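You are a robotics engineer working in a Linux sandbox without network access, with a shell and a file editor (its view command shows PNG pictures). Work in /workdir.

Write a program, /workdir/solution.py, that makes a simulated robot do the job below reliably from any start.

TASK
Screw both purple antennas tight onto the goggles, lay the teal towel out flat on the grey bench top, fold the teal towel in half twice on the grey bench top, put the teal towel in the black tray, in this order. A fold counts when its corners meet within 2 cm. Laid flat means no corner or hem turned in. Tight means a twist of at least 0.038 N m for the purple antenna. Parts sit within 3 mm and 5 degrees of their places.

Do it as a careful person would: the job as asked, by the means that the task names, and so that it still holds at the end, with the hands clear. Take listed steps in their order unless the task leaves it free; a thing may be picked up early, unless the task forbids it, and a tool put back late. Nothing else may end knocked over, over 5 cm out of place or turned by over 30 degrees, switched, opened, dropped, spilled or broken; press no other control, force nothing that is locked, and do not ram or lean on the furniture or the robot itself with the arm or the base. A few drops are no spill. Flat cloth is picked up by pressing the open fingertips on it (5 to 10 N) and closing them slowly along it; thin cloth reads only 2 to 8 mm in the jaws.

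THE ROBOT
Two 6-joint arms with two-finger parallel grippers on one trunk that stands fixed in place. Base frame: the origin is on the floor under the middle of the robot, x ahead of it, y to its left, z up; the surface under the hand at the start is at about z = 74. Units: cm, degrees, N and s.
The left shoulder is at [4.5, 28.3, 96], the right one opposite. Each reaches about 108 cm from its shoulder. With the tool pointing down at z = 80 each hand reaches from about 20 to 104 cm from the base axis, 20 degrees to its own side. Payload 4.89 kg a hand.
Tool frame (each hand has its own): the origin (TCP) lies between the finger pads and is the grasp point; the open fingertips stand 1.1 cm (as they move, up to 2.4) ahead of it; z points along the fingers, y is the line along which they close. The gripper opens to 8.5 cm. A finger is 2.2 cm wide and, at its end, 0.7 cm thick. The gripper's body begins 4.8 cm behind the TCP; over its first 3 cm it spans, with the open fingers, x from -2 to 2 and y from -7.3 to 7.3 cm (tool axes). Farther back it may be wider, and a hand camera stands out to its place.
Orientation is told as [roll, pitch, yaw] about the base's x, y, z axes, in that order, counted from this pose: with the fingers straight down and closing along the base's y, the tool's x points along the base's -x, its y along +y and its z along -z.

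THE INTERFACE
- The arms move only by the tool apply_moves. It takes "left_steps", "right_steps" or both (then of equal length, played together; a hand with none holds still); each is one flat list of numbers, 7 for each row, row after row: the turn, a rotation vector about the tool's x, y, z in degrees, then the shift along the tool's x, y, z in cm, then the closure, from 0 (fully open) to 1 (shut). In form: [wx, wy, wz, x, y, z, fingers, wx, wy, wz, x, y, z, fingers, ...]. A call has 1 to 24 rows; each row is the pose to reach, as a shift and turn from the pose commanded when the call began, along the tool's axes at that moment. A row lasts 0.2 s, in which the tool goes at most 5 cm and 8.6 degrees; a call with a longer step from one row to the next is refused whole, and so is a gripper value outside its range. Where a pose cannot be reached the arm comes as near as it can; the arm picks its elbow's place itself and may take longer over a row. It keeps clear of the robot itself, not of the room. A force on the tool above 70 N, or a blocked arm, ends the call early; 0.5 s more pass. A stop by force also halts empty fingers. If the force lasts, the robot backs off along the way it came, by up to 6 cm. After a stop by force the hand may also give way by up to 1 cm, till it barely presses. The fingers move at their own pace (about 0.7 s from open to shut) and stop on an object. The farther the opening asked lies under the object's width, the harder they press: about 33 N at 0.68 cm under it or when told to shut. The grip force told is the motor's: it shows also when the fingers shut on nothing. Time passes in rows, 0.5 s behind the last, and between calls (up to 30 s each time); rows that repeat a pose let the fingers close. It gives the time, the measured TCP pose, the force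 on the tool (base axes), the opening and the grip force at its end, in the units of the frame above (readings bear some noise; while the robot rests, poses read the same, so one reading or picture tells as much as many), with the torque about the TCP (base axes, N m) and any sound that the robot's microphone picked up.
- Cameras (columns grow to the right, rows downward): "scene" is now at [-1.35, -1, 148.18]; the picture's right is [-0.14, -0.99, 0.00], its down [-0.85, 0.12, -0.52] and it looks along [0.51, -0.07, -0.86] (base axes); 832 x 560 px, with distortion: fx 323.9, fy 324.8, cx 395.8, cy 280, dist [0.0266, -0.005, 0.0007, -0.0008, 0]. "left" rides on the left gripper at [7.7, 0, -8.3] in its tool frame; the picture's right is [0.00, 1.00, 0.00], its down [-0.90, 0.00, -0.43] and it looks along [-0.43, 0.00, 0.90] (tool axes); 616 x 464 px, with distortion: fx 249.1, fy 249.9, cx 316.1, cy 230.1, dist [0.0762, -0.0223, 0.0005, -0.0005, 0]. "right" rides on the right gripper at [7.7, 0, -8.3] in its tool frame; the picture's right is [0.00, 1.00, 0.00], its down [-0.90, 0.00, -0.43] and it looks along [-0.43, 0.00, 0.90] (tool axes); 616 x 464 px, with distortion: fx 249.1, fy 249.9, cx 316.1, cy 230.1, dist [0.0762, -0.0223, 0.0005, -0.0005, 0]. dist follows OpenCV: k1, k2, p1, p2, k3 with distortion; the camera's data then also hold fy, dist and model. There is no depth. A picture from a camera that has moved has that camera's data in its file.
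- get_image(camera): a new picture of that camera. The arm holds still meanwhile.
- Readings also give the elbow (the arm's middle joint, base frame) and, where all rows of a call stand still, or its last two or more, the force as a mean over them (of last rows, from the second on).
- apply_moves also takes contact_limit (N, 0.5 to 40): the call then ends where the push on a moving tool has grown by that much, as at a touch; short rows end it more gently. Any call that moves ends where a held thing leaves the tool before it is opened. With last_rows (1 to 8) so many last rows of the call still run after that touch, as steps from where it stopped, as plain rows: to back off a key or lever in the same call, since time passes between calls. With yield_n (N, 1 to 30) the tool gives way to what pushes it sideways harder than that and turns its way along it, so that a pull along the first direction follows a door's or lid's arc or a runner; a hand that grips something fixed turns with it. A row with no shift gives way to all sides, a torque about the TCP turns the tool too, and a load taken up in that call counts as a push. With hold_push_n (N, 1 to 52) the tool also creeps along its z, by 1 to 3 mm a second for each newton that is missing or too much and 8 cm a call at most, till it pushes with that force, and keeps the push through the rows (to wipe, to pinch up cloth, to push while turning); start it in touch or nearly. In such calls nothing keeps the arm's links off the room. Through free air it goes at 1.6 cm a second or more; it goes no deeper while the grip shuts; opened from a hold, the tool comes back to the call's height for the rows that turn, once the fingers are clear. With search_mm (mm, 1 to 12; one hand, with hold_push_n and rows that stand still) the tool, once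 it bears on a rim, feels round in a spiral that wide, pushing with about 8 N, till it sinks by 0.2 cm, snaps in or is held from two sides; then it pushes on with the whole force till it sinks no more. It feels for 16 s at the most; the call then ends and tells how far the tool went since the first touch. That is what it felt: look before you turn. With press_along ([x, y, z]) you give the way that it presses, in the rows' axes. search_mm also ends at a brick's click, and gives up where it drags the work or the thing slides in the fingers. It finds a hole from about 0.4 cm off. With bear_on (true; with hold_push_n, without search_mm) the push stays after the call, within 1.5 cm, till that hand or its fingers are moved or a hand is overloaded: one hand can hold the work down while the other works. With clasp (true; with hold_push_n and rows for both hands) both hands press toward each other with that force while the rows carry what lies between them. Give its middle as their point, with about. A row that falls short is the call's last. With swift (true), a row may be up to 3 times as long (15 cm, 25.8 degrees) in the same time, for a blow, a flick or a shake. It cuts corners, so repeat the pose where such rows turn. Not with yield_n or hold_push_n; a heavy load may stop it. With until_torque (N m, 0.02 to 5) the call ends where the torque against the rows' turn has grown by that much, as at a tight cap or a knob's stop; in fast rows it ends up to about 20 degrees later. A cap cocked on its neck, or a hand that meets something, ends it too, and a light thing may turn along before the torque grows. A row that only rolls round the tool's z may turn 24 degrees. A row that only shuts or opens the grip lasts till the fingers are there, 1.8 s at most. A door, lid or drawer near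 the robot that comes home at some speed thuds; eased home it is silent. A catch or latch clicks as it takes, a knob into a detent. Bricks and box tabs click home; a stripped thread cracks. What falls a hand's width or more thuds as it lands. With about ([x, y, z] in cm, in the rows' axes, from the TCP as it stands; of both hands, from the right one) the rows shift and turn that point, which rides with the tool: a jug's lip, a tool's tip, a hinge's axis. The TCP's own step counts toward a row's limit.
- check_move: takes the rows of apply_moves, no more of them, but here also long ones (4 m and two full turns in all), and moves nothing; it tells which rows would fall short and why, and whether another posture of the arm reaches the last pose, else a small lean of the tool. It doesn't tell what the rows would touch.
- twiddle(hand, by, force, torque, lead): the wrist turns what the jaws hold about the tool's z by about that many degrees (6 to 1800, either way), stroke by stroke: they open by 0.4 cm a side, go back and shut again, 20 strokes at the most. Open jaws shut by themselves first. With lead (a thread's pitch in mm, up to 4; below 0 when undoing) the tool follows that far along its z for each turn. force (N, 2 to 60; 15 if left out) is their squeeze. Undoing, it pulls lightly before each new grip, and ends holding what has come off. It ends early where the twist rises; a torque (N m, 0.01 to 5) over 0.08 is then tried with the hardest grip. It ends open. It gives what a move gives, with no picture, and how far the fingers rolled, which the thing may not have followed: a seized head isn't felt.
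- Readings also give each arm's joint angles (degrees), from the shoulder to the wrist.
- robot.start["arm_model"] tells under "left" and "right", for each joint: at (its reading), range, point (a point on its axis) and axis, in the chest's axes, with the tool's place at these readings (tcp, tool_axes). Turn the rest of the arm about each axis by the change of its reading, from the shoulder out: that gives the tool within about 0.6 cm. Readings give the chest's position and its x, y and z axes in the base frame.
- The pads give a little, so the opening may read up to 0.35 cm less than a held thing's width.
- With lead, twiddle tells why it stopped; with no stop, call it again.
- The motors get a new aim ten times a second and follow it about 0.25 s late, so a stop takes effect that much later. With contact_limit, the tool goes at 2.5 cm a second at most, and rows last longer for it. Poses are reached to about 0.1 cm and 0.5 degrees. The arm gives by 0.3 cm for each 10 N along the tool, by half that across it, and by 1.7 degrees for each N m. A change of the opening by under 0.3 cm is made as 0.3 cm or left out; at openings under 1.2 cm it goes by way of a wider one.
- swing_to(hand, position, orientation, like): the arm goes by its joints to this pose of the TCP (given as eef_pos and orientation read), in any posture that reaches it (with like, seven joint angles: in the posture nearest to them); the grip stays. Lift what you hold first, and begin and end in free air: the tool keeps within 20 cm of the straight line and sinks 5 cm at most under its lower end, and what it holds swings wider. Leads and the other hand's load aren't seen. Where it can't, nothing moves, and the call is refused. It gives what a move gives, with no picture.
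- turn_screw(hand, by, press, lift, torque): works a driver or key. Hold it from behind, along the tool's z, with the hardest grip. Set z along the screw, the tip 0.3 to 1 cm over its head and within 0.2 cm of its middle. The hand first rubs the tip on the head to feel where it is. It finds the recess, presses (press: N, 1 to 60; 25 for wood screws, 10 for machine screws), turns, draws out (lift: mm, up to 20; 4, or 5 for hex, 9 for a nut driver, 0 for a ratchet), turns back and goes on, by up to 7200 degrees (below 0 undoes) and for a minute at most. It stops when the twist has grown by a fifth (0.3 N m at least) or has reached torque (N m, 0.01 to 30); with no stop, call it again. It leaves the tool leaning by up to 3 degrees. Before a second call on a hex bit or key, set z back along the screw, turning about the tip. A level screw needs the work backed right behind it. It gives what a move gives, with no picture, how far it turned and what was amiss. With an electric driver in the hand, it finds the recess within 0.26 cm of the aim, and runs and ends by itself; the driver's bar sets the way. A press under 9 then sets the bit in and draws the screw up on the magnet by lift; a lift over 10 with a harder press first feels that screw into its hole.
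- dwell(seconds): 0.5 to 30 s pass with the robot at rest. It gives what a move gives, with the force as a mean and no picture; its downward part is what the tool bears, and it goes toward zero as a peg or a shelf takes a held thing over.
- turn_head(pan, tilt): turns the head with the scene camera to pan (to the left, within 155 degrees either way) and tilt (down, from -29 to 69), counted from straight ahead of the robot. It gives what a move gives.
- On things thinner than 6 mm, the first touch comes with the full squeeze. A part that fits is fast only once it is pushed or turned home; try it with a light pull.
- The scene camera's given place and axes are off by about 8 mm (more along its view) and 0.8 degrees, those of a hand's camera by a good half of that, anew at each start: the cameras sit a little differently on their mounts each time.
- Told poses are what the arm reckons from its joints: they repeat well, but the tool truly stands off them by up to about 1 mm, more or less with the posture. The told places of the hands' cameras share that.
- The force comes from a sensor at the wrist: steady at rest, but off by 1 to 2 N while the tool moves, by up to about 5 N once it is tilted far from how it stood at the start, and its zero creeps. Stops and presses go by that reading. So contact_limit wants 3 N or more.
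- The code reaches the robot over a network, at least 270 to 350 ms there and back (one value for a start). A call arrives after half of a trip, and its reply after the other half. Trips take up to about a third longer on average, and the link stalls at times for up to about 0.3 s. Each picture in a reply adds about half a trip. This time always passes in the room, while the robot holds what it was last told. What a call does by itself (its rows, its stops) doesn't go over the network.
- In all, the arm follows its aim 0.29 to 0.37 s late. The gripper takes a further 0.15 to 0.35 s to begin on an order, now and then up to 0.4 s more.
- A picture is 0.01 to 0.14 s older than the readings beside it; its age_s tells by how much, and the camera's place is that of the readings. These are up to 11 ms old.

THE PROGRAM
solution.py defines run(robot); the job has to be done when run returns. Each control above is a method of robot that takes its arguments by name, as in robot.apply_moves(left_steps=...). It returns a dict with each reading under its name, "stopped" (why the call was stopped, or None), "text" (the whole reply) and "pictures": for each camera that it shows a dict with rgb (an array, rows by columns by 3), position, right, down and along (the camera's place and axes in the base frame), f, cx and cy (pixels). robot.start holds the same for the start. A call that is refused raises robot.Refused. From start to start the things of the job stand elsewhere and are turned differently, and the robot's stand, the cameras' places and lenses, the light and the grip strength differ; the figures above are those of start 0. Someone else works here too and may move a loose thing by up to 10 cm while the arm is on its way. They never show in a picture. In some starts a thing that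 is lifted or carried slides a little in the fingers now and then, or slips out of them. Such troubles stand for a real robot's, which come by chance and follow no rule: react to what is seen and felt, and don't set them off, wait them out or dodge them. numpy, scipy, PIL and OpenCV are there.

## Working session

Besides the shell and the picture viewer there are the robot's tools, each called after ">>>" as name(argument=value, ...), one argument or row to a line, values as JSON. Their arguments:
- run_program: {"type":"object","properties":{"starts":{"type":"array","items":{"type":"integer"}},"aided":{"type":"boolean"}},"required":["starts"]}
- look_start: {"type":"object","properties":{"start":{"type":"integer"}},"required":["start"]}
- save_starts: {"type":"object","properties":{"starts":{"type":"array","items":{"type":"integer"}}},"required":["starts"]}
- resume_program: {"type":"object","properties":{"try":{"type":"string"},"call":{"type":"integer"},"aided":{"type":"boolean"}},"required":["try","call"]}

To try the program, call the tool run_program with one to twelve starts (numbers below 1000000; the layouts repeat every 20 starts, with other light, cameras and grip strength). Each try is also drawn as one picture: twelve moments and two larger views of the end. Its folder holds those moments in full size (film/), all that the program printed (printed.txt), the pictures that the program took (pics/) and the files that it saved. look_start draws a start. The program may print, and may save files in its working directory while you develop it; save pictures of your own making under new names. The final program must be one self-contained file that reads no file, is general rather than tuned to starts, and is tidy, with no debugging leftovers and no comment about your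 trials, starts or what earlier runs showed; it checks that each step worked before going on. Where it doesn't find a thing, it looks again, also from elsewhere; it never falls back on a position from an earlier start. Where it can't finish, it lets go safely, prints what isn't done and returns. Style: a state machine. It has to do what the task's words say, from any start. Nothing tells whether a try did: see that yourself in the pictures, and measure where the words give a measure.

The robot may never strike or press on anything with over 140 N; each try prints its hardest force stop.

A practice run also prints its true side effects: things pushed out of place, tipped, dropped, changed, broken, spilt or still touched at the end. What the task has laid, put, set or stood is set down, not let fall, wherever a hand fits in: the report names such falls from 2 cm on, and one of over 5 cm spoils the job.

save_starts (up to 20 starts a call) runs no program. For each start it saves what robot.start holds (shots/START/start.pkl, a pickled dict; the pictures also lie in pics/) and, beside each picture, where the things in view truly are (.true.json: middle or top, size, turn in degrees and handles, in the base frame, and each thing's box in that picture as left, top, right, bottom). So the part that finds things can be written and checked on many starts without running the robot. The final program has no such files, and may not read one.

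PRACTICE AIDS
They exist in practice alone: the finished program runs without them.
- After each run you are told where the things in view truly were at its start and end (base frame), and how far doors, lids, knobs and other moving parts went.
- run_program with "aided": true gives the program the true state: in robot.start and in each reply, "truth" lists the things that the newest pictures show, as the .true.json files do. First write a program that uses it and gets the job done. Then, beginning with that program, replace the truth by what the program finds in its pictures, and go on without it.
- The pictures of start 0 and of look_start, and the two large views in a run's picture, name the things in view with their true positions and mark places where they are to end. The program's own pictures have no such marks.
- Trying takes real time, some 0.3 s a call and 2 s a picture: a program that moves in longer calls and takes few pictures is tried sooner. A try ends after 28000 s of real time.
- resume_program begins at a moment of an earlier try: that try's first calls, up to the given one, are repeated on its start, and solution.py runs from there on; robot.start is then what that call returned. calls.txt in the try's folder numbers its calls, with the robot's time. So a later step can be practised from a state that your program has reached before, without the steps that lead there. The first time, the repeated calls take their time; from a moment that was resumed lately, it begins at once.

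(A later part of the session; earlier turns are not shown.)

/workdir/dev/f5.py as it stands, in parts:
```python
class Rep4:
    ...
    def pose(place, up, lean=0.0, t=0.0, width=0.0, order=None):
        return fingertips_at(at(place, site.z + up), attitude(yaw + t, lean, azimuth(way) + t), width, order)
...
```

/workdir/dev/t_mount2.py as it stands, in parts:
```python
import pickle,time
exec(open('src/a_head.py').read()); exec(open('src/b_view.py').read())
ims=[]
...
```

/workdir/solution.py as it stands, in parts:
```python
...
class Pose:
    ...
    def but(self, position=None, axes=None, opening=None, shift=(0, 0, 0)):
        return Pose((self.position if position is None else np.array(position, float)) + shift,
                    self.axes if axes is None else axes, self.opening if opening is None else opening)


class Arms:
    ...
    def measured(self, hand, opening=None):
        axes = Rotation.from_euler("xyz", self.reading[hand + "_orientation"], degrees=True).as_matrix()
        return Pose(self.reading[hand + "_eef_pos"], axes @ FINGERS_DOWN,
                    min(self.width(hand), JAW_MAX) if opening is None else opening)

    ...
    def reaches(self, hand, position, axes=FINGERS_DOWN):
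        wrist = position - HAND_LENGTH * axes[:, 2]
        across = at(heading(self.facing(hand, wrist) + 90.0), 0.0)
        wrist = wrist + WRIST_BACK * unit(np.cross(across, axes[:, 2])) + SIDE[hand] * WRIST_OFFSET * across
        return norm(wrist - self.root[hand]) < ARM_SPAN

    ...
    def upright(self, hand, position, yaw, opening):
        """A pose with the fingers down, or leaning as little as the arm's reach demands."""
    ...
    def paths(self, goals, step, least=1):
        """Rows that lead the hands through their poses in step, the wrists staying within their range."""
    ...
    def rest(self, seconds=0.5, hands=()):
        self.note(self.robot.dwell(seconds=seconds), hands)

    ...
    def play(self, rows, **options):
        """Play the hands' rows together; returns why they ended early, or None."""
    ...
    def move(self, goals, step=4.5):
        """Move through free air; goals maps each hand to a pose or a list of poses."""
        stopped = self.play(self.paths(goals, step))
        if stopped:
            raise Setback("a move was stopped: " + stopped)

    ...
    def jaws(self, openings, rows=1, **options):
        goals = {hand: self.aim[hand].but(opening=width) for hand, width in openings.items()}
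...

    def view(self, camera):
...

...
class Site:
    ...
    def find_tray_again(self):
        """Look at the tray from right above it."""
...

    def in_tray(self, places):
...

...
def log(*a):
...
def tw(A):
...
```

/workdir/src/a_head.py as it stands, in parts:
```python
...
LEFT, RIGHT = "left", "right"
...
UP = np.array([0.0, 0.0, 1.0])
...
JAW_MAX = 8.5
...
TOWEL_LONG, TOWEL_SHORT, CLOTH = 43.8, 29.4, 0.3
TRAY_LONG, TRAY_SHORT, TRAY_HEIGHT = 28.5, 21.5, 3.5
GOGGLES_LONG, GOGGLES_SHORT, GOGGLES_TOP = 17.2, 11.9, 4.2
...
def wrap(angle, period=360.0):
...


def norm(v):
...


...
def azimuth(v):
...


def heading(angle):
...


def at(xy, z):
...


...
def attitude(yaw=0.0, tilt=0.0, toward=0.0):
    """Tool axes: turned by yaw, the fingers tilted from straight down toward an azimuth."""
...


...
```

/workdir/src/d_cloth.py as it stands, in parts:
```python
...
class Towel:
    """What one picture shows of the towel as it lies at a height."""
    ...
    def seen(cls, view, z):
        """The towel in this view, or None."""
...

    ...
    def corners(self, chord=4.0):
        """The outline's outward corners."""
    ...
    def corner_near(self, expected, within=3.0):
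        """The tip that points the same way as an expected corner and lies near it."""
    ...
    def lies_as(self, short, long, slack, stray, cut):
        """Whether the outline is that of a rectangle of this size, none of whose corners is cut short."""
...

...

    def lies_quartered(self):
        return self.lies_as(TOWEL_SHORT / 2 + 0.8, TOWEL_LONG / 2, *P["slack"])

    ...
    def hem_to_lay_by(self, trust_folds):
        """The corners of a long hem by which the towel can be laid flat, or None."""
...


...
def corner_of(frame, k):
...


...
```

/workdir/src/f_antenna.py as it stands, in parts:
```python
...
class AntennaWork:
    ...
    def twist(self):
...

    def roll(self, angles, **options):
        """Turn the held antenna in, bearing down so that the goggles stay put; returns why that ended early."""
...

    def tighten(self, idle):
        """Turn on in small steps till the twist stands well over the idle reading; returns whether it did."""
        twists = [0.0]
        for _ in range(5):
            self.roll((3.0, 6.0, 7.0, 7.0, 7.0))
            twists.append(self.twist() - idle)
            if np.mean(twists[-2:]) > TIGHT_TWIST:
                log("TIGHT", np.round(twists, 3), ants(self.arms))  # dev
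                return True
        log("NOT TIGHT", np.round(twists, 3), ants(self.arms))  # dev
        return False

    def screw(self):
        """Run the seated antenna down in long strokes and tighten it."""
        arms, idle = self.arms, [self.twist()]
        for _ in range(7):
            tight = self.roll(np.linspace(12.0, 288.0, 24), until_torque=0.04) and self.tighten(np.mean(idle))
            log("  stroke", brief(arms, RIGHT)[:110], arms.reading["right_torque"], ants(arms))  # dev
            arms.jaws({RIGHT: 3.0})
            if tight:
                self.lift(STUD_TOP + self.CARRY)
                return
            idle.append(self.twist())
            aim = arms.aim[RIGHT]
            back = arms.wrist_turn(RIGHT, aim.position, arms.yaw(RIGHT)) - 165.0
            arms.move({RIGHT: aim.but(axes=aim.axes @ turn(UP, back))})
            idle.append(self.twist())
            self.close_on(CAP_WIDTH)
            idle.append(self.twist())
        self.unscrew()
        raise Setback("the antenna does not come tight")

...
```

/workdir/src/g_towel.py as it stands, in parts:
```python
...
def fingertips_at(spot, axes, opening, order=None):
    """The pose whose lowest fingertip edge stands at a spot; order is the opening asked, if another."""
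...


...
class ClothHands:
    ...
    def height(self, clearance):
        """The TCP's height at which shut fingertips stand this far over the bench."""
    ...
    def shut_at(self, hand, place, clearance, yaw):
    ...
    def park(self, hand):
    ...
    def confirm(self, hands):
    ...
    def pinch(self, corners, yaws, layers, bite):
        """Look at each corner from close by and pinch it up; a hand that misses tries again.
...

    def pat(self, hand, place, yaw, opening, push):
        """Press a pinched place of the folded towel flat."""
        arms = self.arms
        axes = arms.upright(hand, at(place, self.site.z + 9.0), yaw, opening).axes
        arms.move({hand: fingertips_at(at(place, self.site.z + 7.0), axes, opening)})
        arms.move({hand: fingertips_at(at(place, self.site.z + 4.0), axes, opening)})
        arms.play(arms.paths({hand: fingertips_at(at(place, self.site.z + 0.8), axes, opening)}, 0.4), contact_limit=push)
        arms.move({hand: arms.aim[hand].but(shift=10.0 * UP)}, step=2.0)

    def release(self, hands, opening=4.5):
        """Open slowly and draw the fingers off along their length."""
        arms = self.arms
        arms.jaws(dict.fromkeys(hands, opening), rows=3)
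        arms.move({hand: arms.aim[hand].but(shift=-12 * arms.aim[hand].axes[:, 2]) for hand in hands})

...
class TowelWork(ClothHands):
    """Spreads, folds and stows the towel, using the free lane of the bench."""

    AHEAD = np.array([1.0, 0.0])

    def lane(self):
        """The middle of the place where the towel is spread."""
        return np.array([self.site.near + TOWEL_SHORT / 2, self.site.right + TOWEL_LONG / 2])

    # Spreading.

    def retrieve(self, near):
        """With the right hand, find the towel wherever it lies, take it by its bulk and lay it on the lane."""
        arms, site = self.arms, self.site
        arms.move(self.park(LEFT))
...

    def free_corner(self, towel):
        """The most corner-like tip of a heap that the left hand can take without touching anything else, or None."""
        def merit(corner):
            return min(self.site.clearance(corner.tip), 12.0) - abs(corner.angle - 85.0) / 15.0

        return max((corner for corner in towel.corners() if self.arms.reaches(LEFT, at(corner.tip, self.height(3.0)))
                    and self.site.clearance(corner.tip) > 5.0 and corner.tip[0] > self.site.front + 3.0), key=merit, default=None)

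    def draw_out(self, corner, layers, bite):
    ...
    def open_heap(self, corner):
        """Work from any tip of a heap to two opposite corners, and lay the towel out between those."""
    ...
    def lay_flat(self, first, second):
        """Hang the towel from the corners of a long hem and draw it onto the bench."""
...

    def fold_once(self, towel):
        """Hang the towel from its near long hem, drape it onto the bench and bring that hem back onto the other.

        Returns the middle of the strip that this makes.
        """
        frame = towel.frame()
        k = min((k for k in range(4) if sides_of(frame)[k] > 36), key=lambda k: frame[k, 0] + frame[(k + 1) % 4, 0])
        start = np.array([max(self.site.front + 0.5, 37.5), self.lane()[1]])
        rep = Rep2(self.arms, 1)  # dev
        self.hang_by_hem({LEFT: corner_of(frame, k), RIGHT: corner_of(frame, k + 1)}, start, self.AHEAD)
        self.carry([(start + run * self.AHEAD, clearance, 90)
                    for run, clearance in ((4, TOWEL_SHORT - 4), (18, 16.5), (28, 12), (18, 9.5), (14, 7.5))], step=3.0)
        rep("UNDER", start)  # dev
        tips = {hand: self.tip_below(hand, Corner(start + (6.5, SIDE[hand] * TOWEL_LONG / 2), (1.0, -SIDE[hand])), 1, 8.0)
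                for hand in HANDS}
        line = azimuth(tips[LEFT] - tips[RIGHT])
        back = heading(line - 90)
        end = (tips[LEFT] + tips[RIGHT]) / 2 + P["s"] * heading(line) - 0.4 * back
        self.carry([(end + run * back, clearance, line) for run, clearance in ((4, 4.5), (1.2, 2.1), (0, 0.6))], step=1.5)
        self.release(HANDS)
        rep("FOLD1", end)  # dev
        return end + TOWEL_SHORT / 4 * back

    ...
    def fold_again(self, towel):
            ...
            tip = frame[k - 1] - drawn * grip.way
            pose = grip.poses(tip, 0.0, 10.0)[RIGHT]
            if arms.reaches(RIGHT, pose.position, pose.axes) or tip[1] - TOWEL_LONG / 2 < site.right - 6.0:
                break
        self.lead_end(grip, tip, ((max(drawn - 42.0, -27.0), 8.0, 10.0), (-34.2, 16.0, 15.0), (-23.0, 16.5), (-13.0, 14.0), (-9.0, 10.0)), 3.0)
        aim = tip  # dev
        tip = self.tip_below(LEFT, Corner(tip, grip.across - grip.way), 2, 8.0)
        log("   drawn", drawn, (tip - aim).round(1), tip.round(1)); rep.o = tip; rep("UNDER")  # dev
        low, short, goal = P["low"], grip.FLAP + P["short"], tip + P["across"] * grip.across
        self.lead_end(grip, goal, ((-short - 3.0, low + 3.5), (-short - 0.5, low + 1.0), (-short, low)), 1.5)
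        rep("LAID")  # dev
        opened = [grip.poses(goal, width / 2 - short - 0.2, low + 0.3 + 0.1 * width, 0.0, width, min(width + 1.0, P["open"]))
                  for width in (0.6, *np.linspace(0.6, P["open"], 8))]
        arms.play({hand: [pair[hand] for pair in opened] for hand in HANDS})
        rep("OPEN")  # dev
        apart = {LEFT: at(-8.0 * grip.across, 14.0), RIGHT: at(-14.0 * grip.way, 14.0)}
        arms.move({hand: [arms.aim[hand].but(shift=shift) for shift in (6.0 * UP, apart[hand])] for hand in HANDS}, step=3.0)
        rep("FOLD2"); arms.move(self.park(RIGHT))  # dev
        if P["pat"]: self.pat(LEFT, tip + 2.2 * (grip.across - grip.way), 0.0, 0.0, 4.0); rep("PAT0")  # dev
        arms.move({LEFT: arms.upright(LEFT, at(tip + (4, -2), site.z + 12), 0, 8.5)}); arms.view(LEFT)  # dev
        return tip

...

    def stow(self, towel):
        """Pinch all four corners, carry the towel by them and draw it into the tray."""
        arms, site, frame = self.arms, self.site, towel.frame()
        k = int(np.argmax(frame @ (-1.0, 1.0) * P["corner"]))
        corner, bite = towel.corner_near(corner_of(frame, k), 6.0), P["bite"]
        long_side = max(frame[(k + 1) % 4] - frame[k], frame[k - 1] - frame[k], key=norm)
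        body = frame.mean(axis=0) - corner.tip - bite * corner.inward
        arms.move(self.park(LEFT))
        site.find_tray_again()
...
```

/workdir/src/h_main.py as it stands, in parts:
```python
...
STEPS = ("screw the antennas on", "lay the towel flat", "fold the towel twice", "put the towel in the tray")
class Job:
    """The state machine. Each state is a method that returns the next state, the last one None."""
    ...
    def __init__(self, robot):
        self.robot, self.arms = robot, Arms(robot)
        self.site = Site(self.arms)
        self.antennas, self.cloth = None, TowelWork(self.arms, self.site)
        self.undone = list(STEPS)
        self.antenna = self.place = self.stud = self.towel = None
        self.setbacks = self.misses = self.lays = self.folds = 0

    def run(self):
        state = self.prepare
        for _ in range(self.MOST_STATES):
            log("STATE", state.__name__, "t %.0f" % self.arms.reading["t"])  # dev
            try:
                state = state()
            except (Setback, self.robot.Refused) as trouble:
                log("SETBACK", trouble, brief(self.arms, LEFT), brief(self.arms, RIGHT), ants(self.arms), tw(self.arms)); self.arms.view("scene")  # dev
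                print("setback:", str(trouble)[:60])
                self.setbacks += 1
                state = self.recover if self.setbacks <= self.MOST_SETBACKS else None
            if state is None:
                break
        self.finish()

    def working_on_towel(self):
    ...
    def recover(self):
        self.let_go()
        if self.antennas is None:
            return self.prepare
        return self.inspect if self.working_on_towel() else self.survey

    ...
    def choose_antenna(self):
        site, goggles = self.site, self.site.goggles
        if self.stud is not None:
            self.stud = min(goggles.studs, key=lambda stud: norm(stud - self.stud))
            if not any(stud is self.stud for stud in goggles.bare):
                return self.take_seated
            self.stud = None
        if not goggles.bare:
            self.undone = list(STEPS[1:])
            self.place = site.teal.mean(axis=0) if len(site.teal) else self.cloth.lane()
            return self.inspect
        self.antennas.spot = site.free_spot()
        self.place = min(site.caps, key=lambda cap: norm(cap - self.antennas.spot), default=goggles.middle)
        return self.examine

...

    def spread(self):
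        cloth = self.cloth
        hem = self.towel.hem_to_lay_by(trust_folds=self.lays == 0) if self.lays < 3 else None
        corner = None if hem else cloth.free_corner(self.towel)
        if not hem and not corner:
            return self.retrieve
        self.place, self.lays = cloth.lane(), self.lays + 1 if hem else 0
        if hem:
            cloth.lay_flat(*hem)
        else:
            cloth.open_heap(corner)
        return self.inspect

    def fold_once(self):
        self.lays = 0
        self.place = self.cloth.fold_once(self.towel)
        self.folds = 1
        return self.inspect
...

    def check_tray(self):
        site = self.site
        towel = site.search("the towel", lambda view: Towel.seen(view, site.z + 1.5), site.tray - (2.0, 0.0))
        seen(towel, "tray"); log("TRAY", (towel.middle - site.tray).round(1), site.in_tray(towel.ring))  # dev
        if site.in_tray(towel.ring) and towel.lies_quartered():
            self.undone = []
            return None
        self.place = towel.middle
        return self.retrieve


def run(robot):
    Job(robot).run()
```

View /tmp/m.png

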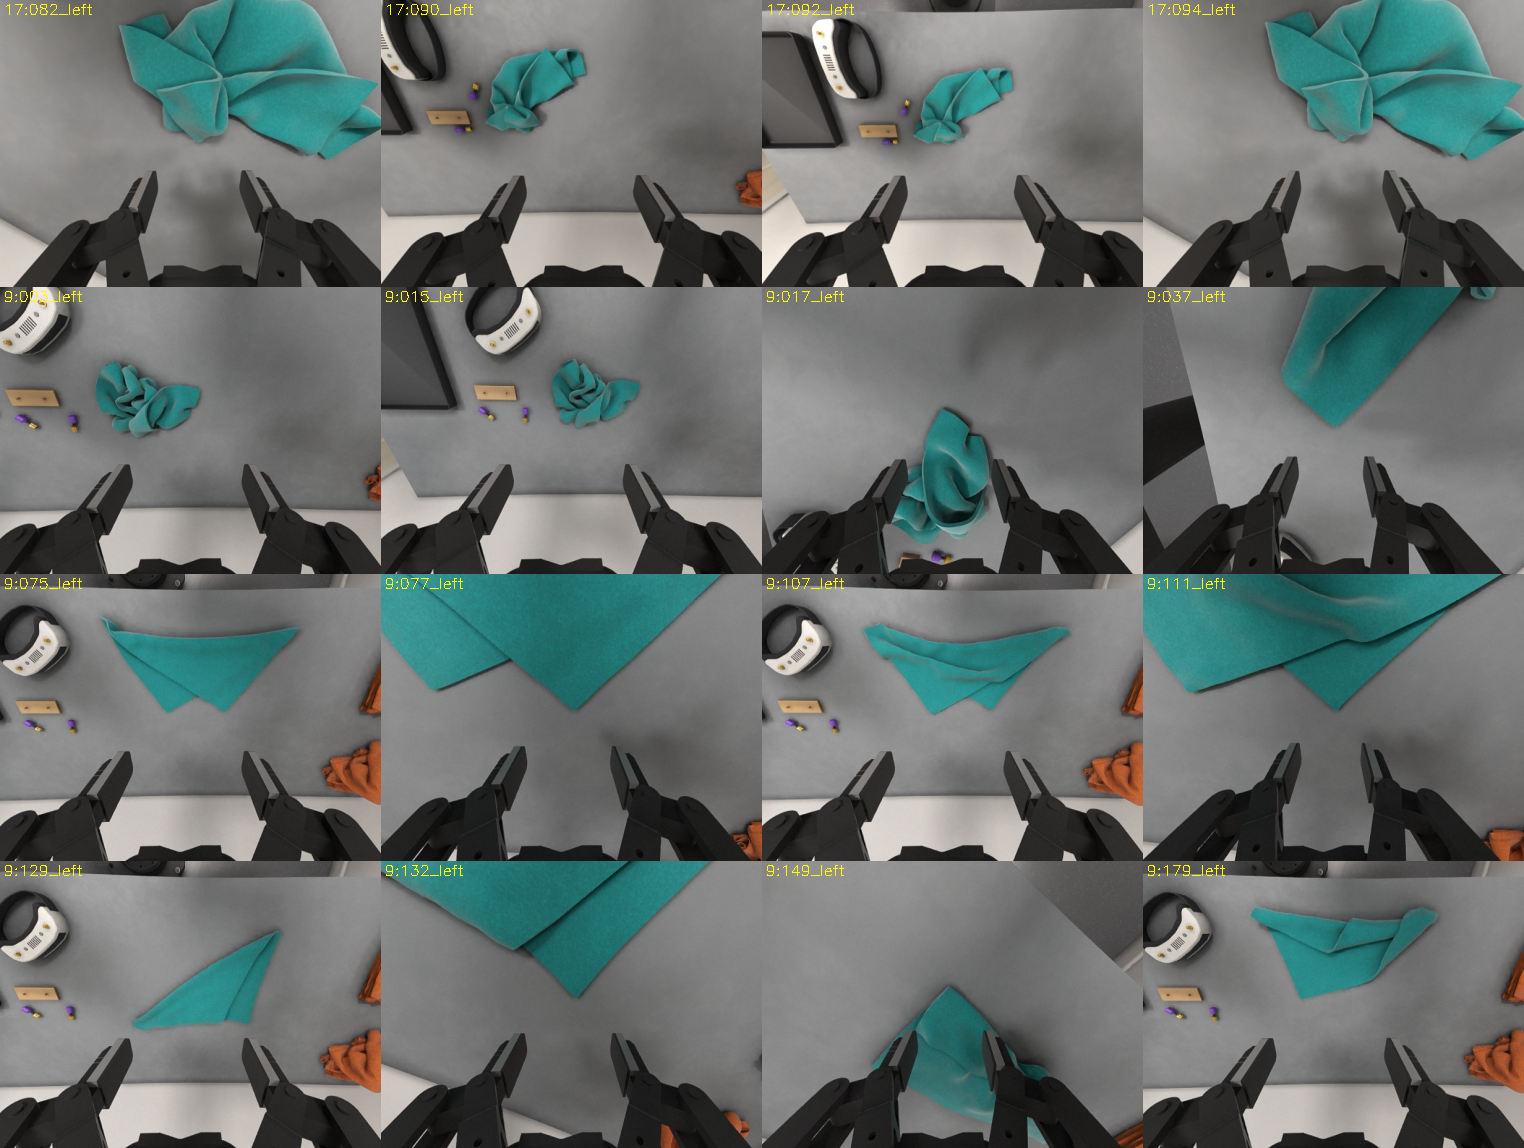

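```bash
cd /workdir; ls runs/067_start0 runs/067_start0/film | head -40; cat runs/066_start11/printed.txt | head; grep -h "SETBACK" runs/06[346]*/log.txt runs/055*/log.txt | cut -c1-90 | sed 's/ t [0-9].*//' | sort | uniq -c; for d in runs/06[367]_*; do grep -h -A3 "^FOLD2" $d/log.txt | grep "^FOLD2\|^SEEN" | sed 's/FOLD2.*max/max/; s/ (0\..*//; s/creased.*//' | tr '\n' ' '; grep -h "^SEEN 2" $d/log.txt | sed 's/creased.*//' | tr '\n' ' '; echo; done | grep max | sort
```

```text
runs/067_start0:
calls.txt
film
film.png
log.txt
pics
printed.txt
solution.py

runs/067_start0/film:
00_0s.png
01_24s.png
02_41s.png
03_66s.png
04_91s.png
05_114s.png
06_144s.png
07_174s.png
08_227s.png
09_295s.png
10_349s.png
11_435s.png
setback: the antenna is not in the fingers
not done: lay the towel flat, fold the towel twice, put the towel in the tray
      1 SETBACK a move was stopped: stopped in row 1 (right hand): the held thing left the tool; t
      1 SETBACK a move was stopped: stopped in row 12 (right hand): the held thing left the tool; 
      1 SETBACK a move was stopped: stopped in row 14 (right hand): the held thing left the tool; 
      1 SETBACK a move was stopped: stopped in row 4 (right hand): the held thing left the tool; t
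      1 SETBACK a move was stopped: stopped in row 5 (right hand): the held thing left the tool; t
      1 SETBACK a move was stopped: stopped in row 6 (right hand): the held thing left the tool; t
      1 SETBACK a move was stopped: stopped in row 8 (left hand): the held thing left the tool; th
      1 SETBACK a move was stopped: the arm fell short
      7 SETBACK the antenna is not in the fingers
      1 SETBACK the nut did not go over the stud
max 0.9 SEEN 2 [16.3 22.  14.3 22.5] stray 0.8 cut [0.4 0.9 0.5 0.4]  
max 0.9 SEEN 2 [22.6 15.7 22.3 15. ] stray 0.7 cut [1.  0.3 1.  0.7]  SEEN 2 [22.6 15.7 22.3 15. ] stray 0.7 cut [1.  0.3 1.  0.7]  
max 1.0 SEEN 2 [23.9 15.9 21.8 15.1] stray 0.6 cut [0.9 0.4 0.4 0.3]  SEEN 2 [23.9 15.9 21.8 15.1] stray 0.6 cut [0.9 0.4 0.4 0.3]  
max 1.1 SEEN 2 [15.7 22.1 14.4 23.1] stray 0.4 cut [0.4 0.6 0.5 0.4]  
max 1.1 SEEN 2 [15.9 22.3 14.7 23.2] stray 0.7 cut [0.5 0.6 0.2 0.6]  SEEN 2 [15.9 22.3 14.7 23.2] stray 0.7 cut [0.5 0.6 0.2 0.6]  
max 1.1 SEEN 2 [22.1 16.  22.5 14.2] stray 0.6 cut [0.4 0.3 1.  0.3]  SEEN 2 [22.1 16.  22.5 14.2] stray 0.6 cut [0.4 0.3 1.  0.3]  
max 1.1 SEEN 2 [23.1 15.9 21.7 14.6] stray 0.6 cut [0.3 0.5 0.4 0.6]  SEEN 2 [23.1 15.9 21.7 14.6] stray 0.6 cut [0.3 0.5 0.4 0.6]  
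max 1.2 SEEN 2 [15.6 22.3 14.6 23.1] stray 0.7 cut [0.4 0.4 0.5 0.5]  SEEN 2 [15.6 22.3 14.6 23.1] stray 0.7 cut [0.4 0.4 0.5 0.5]  
max 1.2 SEEN 2 [23.1 16.  21.4 14.6] stray 0.5 cut [0.4 0.6 0.8 0.5]  SEEN 2 [23.1 16.  21.4 14.6] stray 0.5 cut [0.4 0.6 0.8 0.5]  
max 1.3 SEEN 2 [23.2 15.8 21.7 14.7] stray 0.4 cut [0.6 0.5 0.6 0.2]  SEEN 2 [23.2 15.8 21.7 14.7] stray 0.4 cut [0.6 0.5 0.6 0.2]  
max 1.4 SEEN 2 [22.9 15.7 22.6 14.6] stray 0.6 cut [0.4 0.5 0.6 0.5]  SEEN 2 [22.9 15.7 22.6 14.6] stray 0.6 cut [0.4 0.5 0.6 0.5]  
max 1.4 SEEN 2 [22.9 15.8 21.6 14.4] stray 0.4 cut [0.4 0.4 0.7 0.2]  
max 1.6 SEEN 2 [22.3 15.9 21.2 14.5] stray 0.4 cut [0.5 0.5 0.4 0.3]  SEEN 2 [22.3 15.9 21.2 14.5] stray 0.4 cut [0.5 0.5 0.4 0.3]  
max 1.6 SEEN 2 [23.5 16.1 21.8 15.1] stray 0.6 cut [1.  0.5 0.5 0.3]  SEEN 2 [23.5 16.1 21.8 15.1] stray 0.6 cut [1.  0.5 0.5 0.3]  
max 1.7 SEEN 2 [15.6 21.3 15.  23.6] stray 0.5 cut [0.4 0.4 0.1 0.9]  SEEN 2 [15.6 21.3 15.  23.6] stray 0.5 cut [0.4 0.4 0.1 0.9]  
max 1.7 SEEN 2 [22.4 15.7 21.8 14.8] stray 0.4 cut [0.1 0.6 0.3 0.2]  SEEN 2 [22.4 15.7 21.8 14.8] stray 0.4 cut [0.1 0.6 0.3 0.2]  
max 1.7 SEEN 2 [23.  15.3 21.5 15.1] stray 0.4 cut [0.3 0.3 0.4 0.2]  SEEN 2 [23.  15.3 21.5 15.1] stray 0.4 cut [0.3 0.3 0.4 0.2]  
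max 1.7 SEEN 2 [23.  15.3 21.5 15.4] stray 0.3 cut [0.6 0.5 0.3 0.2]  SEEN 2 [23.  15.3 21.5 15.4] stray 0.3 cut [0.6 0.5 0.3 0.2]  
max 1.8 SEEN 2 [15.6 21.5 14.5 23.1] stray 0.7 cut [0.5 0.5 0.  0.6]  SEEN 2 [15.6 21.5 14.5 23.1] stray 0.7 cut [0.5 0.5 0.  0.6]  
max 1.9 SEEN 2 [22.1 15.4 22.1 14.5] stray 0.3 cut [0.  0.4 0.3 0.2]  
max 1.9 SEEN 2 [22.6 15.9 21.6 14.5] stray 0.4 cut [0.6 0.4 0.7 0.1]  SEEN 2 [22.6 15.9 21.6 14.5] stray 0.4 cut [0.6 0.4 0.7 0.1]  
max 2.1 SEEN 2 [15.3 21.7 15.4 22.7] stray 0.4 cut [0.5 0.2 0.1 0.5]  SEEN 2 [15.3 21.7 15.4 22.7] stray 0.4 cut [0.5 0.2 0.1 0.5]  
max 2.2 SEEN 2 [21.9 16.2 21.5 14.6] stray 0.4 cut [0.3 0.4 0.7 0.1]  SEEN 2 [21.9 16.2 21.5 14.6] stray 0.4 cut [0.3 0.4 0.7 0.1]  
max 2.3 SEEN 2 [15.9 21.8 15.7 22.3] stray 0.7 cut [0.7 0.2 0.  1. ]  SEEN 2 [15.9 21.8 15.7 22.3] stray 0.7 cut [0.7 0.2 0.  1. ]  
max 2.4 SEEN 2 [14.8 21.5 15.  23.5] stray 0.6 cut [0.4 0.5 0.2 0.8]  SEEN 2 [14.8 21.5 15.  23.5] stray 0.6 cut [0.4 0.5 0.2 0.8]  
max 3.0 SEEN 2 [22.4 15.6 21.8 15.4] stray 0.7 cut [0.2 0.6 0.3 0.8]  SEEN 2 [22.4 15.6 21.8 15.4] stray 0.7 cut [0.2 0.6 0.3 0.8]  
max 4.4 SEEN 2 [14.7 20.9 15.5 26.1] stray 1.1 cut [0.6 0.5 0.2 1.6]  SEEN 2 [14.7 20.9 15.5 26.1] stray 1.1 cut [0.6 0.5 0.2 1.6]  
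```

```bash
cd /workdir; cp src/g_towel.py dev/g_towel_067.py; python3 - <<'E'
p='src/g_towel.py'; s=open(p).read()
# drop pat
s=s.replace(s[s.index('    def pat(self'):s.index('    def release(self')],'')
s=s.replace('''        if P["pat"]: self.pat(LEFT, tip + 2.2 * (grip.across - grip.way), 0.0, 0.0, 4.0); rep("PAT0")  # dev
''','')
s=s.replace('''        arms.move({LEFT: arms.upright(LEFT, at(tip + (4, -2), site.z + 12), 0, 8.5)}); arms.view(LEFT)  # dev
''','''        for yaw in (0.0, -60.0): arms.move({LEFT: arms.upright(LEFT, at(tip + (1, 0), site.z + 10), yaw + 180 * (yaw < 0), 8.5)}); arms.view(LEFT); log("CLOSE", tip.round(2), tw(arms)[0])  # dev
''')
s=s.replace('P["s"] * heading(line)','self.OFFSET * heading(line)')
s=s.replace('''    AHEAD = np.array([1.0, 0.0])
''','''    AHEAD = np.array([1.0, 0.0])
    OFFSET = 0.75  # The first fold lays the upper layer so far to the left; the second fold's bend takes that up.
    BITE = 3.6
''')
s=s.replace('''low, short, goal = P["low"], grip.FLAP + P["short"], tip + P["across"] * grip.across''','''low, short, wide, goal = 2.6, grip.FLAP - 0.4, grip.FLAP + 1.4, tip - 0.35 * grip.across''')
s=s.replace('''min(width + 1.0, P["open"]))
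                  for width in (0.6, *np.linspace(0.6, P["open"], 8))]''','''min(width + 1.0, wide))
                  for width in (0.6, *np.linspace(0.6, wide, 8))]''')
s=s.replace(s[s.index('    def stow(self'):],'''    def slanted(self, place, clearance, yaw, lean):
        """The shut right hand at a place, leaning over the cloth it holds as far as it can, up to this angle."""
        poses = (fingertips_at(at(place, self.site.z + clearance), attitude(yaw, -tilt, yaw), 0.0) for tilt in range(lean, 0, -5))
        return (next((pose for pose in poses if self.arms.reaches(RIGHT, pose.position, pose.axes)), None)
                or self.shut_at(RIGHT, place, clearance, yaw))

    def stow(self, towel):
        """Pinch all four corners, carry the towel by them and draw it into the tray."""
        arms, site, frame = self.arms, self.site, towel.frame()
        k = int(np.argmax(frame @ (-1.0, 1.0)))
        corner = towel.corner_near(corner_of(frame, k), 6.0)
        long_side = max(frame[(k + 1) % 4] - frame[k], frame[k - 1] - frame[k], key=norm)
        body = frame.mean(axis=0) - corner.tip - self.BITE * corner.inward
        arms.move(self.park(LEFT))
        site.find_tray_again()
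        yaw, turning = azimuth(corner.inward), wrap(site.tray_heading - azimuth(long_side))
        trail, length = heading(azimuth(body) + turning), 2 * norm(body) + self.BITE
        end = site.tray - (norm(body) - 1.6) * trail
        arms.move({RIGHT: arms.upright(RIGHT, at(corner.tip, site.z + 24.0), yaw, JAW_MAX)})
        grip = self.pinch({RIGHT: corner}, {RIGHT: yaw}, 4, self.BITE)[RIGHT].tip + self.BITE * corner.inward
        self.rep("SGRIP")  # dev
        arms.move({RIGHT: [self.slanted(grip + run * corner.inward, clearance, yaw, lean) for run, clearance, lean in (
            (0, 6, 25), (2, 14, 50), (5, 24, 70), (8, length + 13, 70))]}, step=3.0)
        self.rep("HANG")  # dev
        for stations, step in ((((length - 2, length + 13, 70), (length, length + 2, 70)), 3.5),
                               (((length - 6, length - 5, 70), (6, 8, 35), (1.5, 3, 0), (0, TRAY_FLOOR + 0.5, 0)), 2.5)):
            self.confirm([RIGHT])
            arms.move({RIGHT: [self.slanted(end + run * trail, clearance, yaw + turning, lean)
                               for run, clearance, lean in stations]}, step)
        self.rep.o = end - self.BITE * heading(yaw + turning); self.rep.w, self.rep.a = heading(azimuth(self.rep.w) + turning), heading(azimuth(self.rep.a) + turning); self.rep("STOWED")  # dev
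        arms.jaws({RIGHT: 2.0})
        arms.jaws({RIGHT: 7.5}, rows=18)
        arms.move({RIGHT: arms.aim[RIGHT].but(shift=6.0 * UP)}, step=3.0)
        self.rep("END")  # dev
        self.square_up(end - (self.BITE - 1.2) * heading(yaw + turning))
        self.rep("POST")  # dev

    def square_up(self, place):
        """Nudge the stack of corners in the tray together from both sides."""
        arms, axes = self.arms, self.arms.aim[RIGHT].axes
        spot = at(place, self.site.z + TRAY_FLOOR + 0.15)
        arms.move({RIGHT: fingertips_at(spot + 5.0 * UP, axes, 6.4)})
        arms.play(arms.paths({RIGHT: fingertips_at(spot, axes, 6.4)}, 0.5), contact_limit=4.0)
        if arms.measured(RIGHT).position[2] < fingertips_at(spot, axes, 6.4).position[2] + 0.5:
            arms.play({RIGHT: [fingertips_at(spot, axes, width + 0.4, width) for width in (*np.linspace(6.0, 2.8, 8), 2.8, 2.8)]})
            arms.jaws({RIGHT: 6.4}, rows=6)
        arms.move({RIGHT: arms.aim[RIGHT].but(shift=10.0 * UP)}, step=3.0)
''')
s=s.replace('''    def free_corner(self, towel):
        """The most corner-like tip of a heap that the left hand can take without touching anything else, or None."""
        def merit(corner):
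            return min(self.site.clearance(corner.tip), 12.0) - abs(corner.angle - 85.0) / 15.0

        return max((corner for corner in towel.corners() if self.arms.reaches(LEFT, at(corner.tip, self.height(3.0)))
                    and self.site.clearance(corner.tip) > 5.0 and corner.tip[0] > self.site.front + 3.0), key=merit, default=None)
''','''    def free_corners(self, towel):
        """The tips of a heap that the left hand can take without touching anything else, the most corner-like first."""
        site = self.site
        return sorted((corner for corner in towel.corners() if self.arms.reaches(LEFT, at(corner.tip, self.height(3.0)))
                       and site.clearance(corner.tip) > 5.0 and corner.tip[0] > site.front + 3.0),
                      key=lambda corner: abs(corner.angle - 85.0) / 15.0 - min(site.clearance(corner.tip), 12.0))
''')
open(p,'w').write(s)

p='src/a_head.py'; s=open(p).read()
s=s.replace('TRAY_LONG, TRAY_SHORT, TRAY_HEIGHT = 28.5, 21.5, 3.5','TRAY_LONG, TRAY_SHORT, TRAY_HEIGHT, TRAY_FLOOR = 28.5, 21.5, 3.5, 0.4')
open(p,'w').write(s)

p='src/d_cloth.py'; s=open(p).read()
s=s.replace('''    def lies_quartered(self):
        return self.lies_as(TOWEL_SHORT / 2 + 0.8, TOWEL_LONG / 2, *P["slack"])''','''    def lies_quartered(self, leeway=0.0):
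        return self.lies_as(TOWEL_SHORT / 2 + 0.5, TOWEL_LONG / 2 + 0.3, 2.1 + 2 * leeway, 1.2 + leeway, 1.5 + leeway)''')
open(p,'w').write(s)

p='src/f_antenna.py'; s=open(p).read()
s=s.replace('''        arms, idle = self.arms, [self.twist()]
''','''        arms, idle = self.arms, []
        for _ in range(3):
            arms.rest()
            idle.append(self.twist())
''').replace('self.roll((3.0, 6.0, 7.0, 7.0, 7.0))','self.roll((2.5, 5.0, 5.0, 5.0, 5.0))')
open(p,'w').write(s)

p='src/h_main.py'; s=open(p).read()
s=s.replace(s[s.index('    def spread(self)'):s.index('    def fold_once')],'''    def spread(self):
        """Lay the towel by a long hem if one shows, else open it by a tip; after a miss try the next best way."""
        cloth = self.cloth
        hem = self.towel.hem_to_lay_by(trust_folds=self.lays == 0) if self.lays < 3 else None
        ways = ([hem] if hem else []) + cloth.free_corners(self.towel)[:2]
        if self.misses >= len(ways):
            return self.retrieve
        way = ways[self.misses]
        self.place, self.lays, self.misses = cloth.lane(), self.lays + 1 if way is hem else 0, self.misses + 1
        if way is hem:
            cloth.lay_flat(*hem)
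        else:
            cloth.open_heap(way)
        self.misses = 0
        return self.inspect

''')
s=s.replace('''        self.folds = 0
        self.cloth.retrieve''','''        self.folds = self.lays = self.misses = 0
        self.cloth.retrieve''')
s=s.replace('''            self.undone = list(STEPS[1:])
            self.place = site.teal''','''            self.undone, self.misses = list(STEPS[1:]), 0
            self.place = site.teal''')
s=s.replace(s[s.index('    def check_tray'):s.index('def run(robot)')],'''    def check_tray(self):
        site = self.site
        site.find_tray_again()
        towel = Towel.seen(self.arms.view(RIGHT), site.z + 1.5)
        if towel is None or norm(towel.middle - site.tray) > TRAY_LONG:
            return self.inspect
        seen(towel, "tray"); log("TRAY", (towel.middle - site.tray).round(1), site.in_tray(towel.ring))  # dev
        if site.in_tray(towel.ring) and towel.lies_quartered(leeway=0.8):
            self.undone = []
            return None
        self.undone, self.place = list(STEPS[1:]), towel.middle
        return self.retrieve


''')
s=s.replace('''        return self.inspect if self.working_on_towel() else self.survey''','''        if self.undone == [STEPS[3]]:
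            self.arms.move(self.cloth.park(LEFT))
            return self.check_tray
        return self.inspect if self.working_on_towel() else self.survey''')
s=s.replace('''print("setback:", str(trouble)[:60])''','''print("setback:", str(trouble)[:70])''')
open(p,'w').write(s)
E
cat > dev/e50.py <<'E'
def run(robot):
    try: Job(robot).run()
    except Exception as e:
        import traceback; log(traceback.format_exc()); print("EXC", e)
E
cat > dev/final.sh <<'E'
#!/bin/bash
cd /workdir; cat src/[a-y]_*.py | grep -v '  # dev$' > solution.py; python3 -m py_compile solution.py; grep -n 'log(\b\|P\["\|rep\b\|truth' solution.py | grep -v np.log; python3 -m pyflakes solution.py 2>/dev/null; wc -l solution.py; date
E
chmod +x dev/final.sh; dev/final.sh; dev/build.sh e50.py; python3 dev/mock.py | tail -3 | cut -c1-80
```

```text
1690 solution.py
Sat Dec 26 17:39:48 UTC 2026
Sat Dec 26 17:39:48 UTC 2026
STOP x 
TIGHT [0.   0.07 0.07] []
  stroke t 0.0 [np.float64(45.0), np.float64(-30.0), np.float64(83.1000000000000
```

```bash
cd /workdir; ls; wc -l src/*.py solution.py; cat dev/build.sh; cat dev/final.sh; cat dev/e50.py
```

```text
__pycache__
dev
pics
runs
shots
solution.py
src
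start0
v
    92 src/a_head.py
   159 src/b_view.py
   176 src/c_arms.py
   170 src/d_cloth.py
   168 src/e_site.py
   298 src/f_antenna.py
   459 src/g_towel.py
   207 src/h_main.py
  1771 solution.py
  3500 total
#!/bin/bash
# build.sh experiment.py... : library + dev helpers + experiment
cd /workdir; cat src/[a-y]_*.py dev/util.py $(for f in "$@"; do echo dev/$f; done) > solution.py; python3 -m py_compile solution.py; date
#!/bin/bash
cd /workdir; cat src/[a-y]_*.py | grep -v '  # dev$' > solution.py; python3 -m py_compile solution.py; grep -n 'log(\b\|P\["\|rep\b\|truth' solution.py | grep -v np.log; python3 -m pyflakes solution.py 2>/dev/null; wc -l solution.py; date
def run(robot):
    try: Job(robot).run()
    except Exception as e:
        import traceback; log(traceback.format_exc()); print("EXC", e)
```

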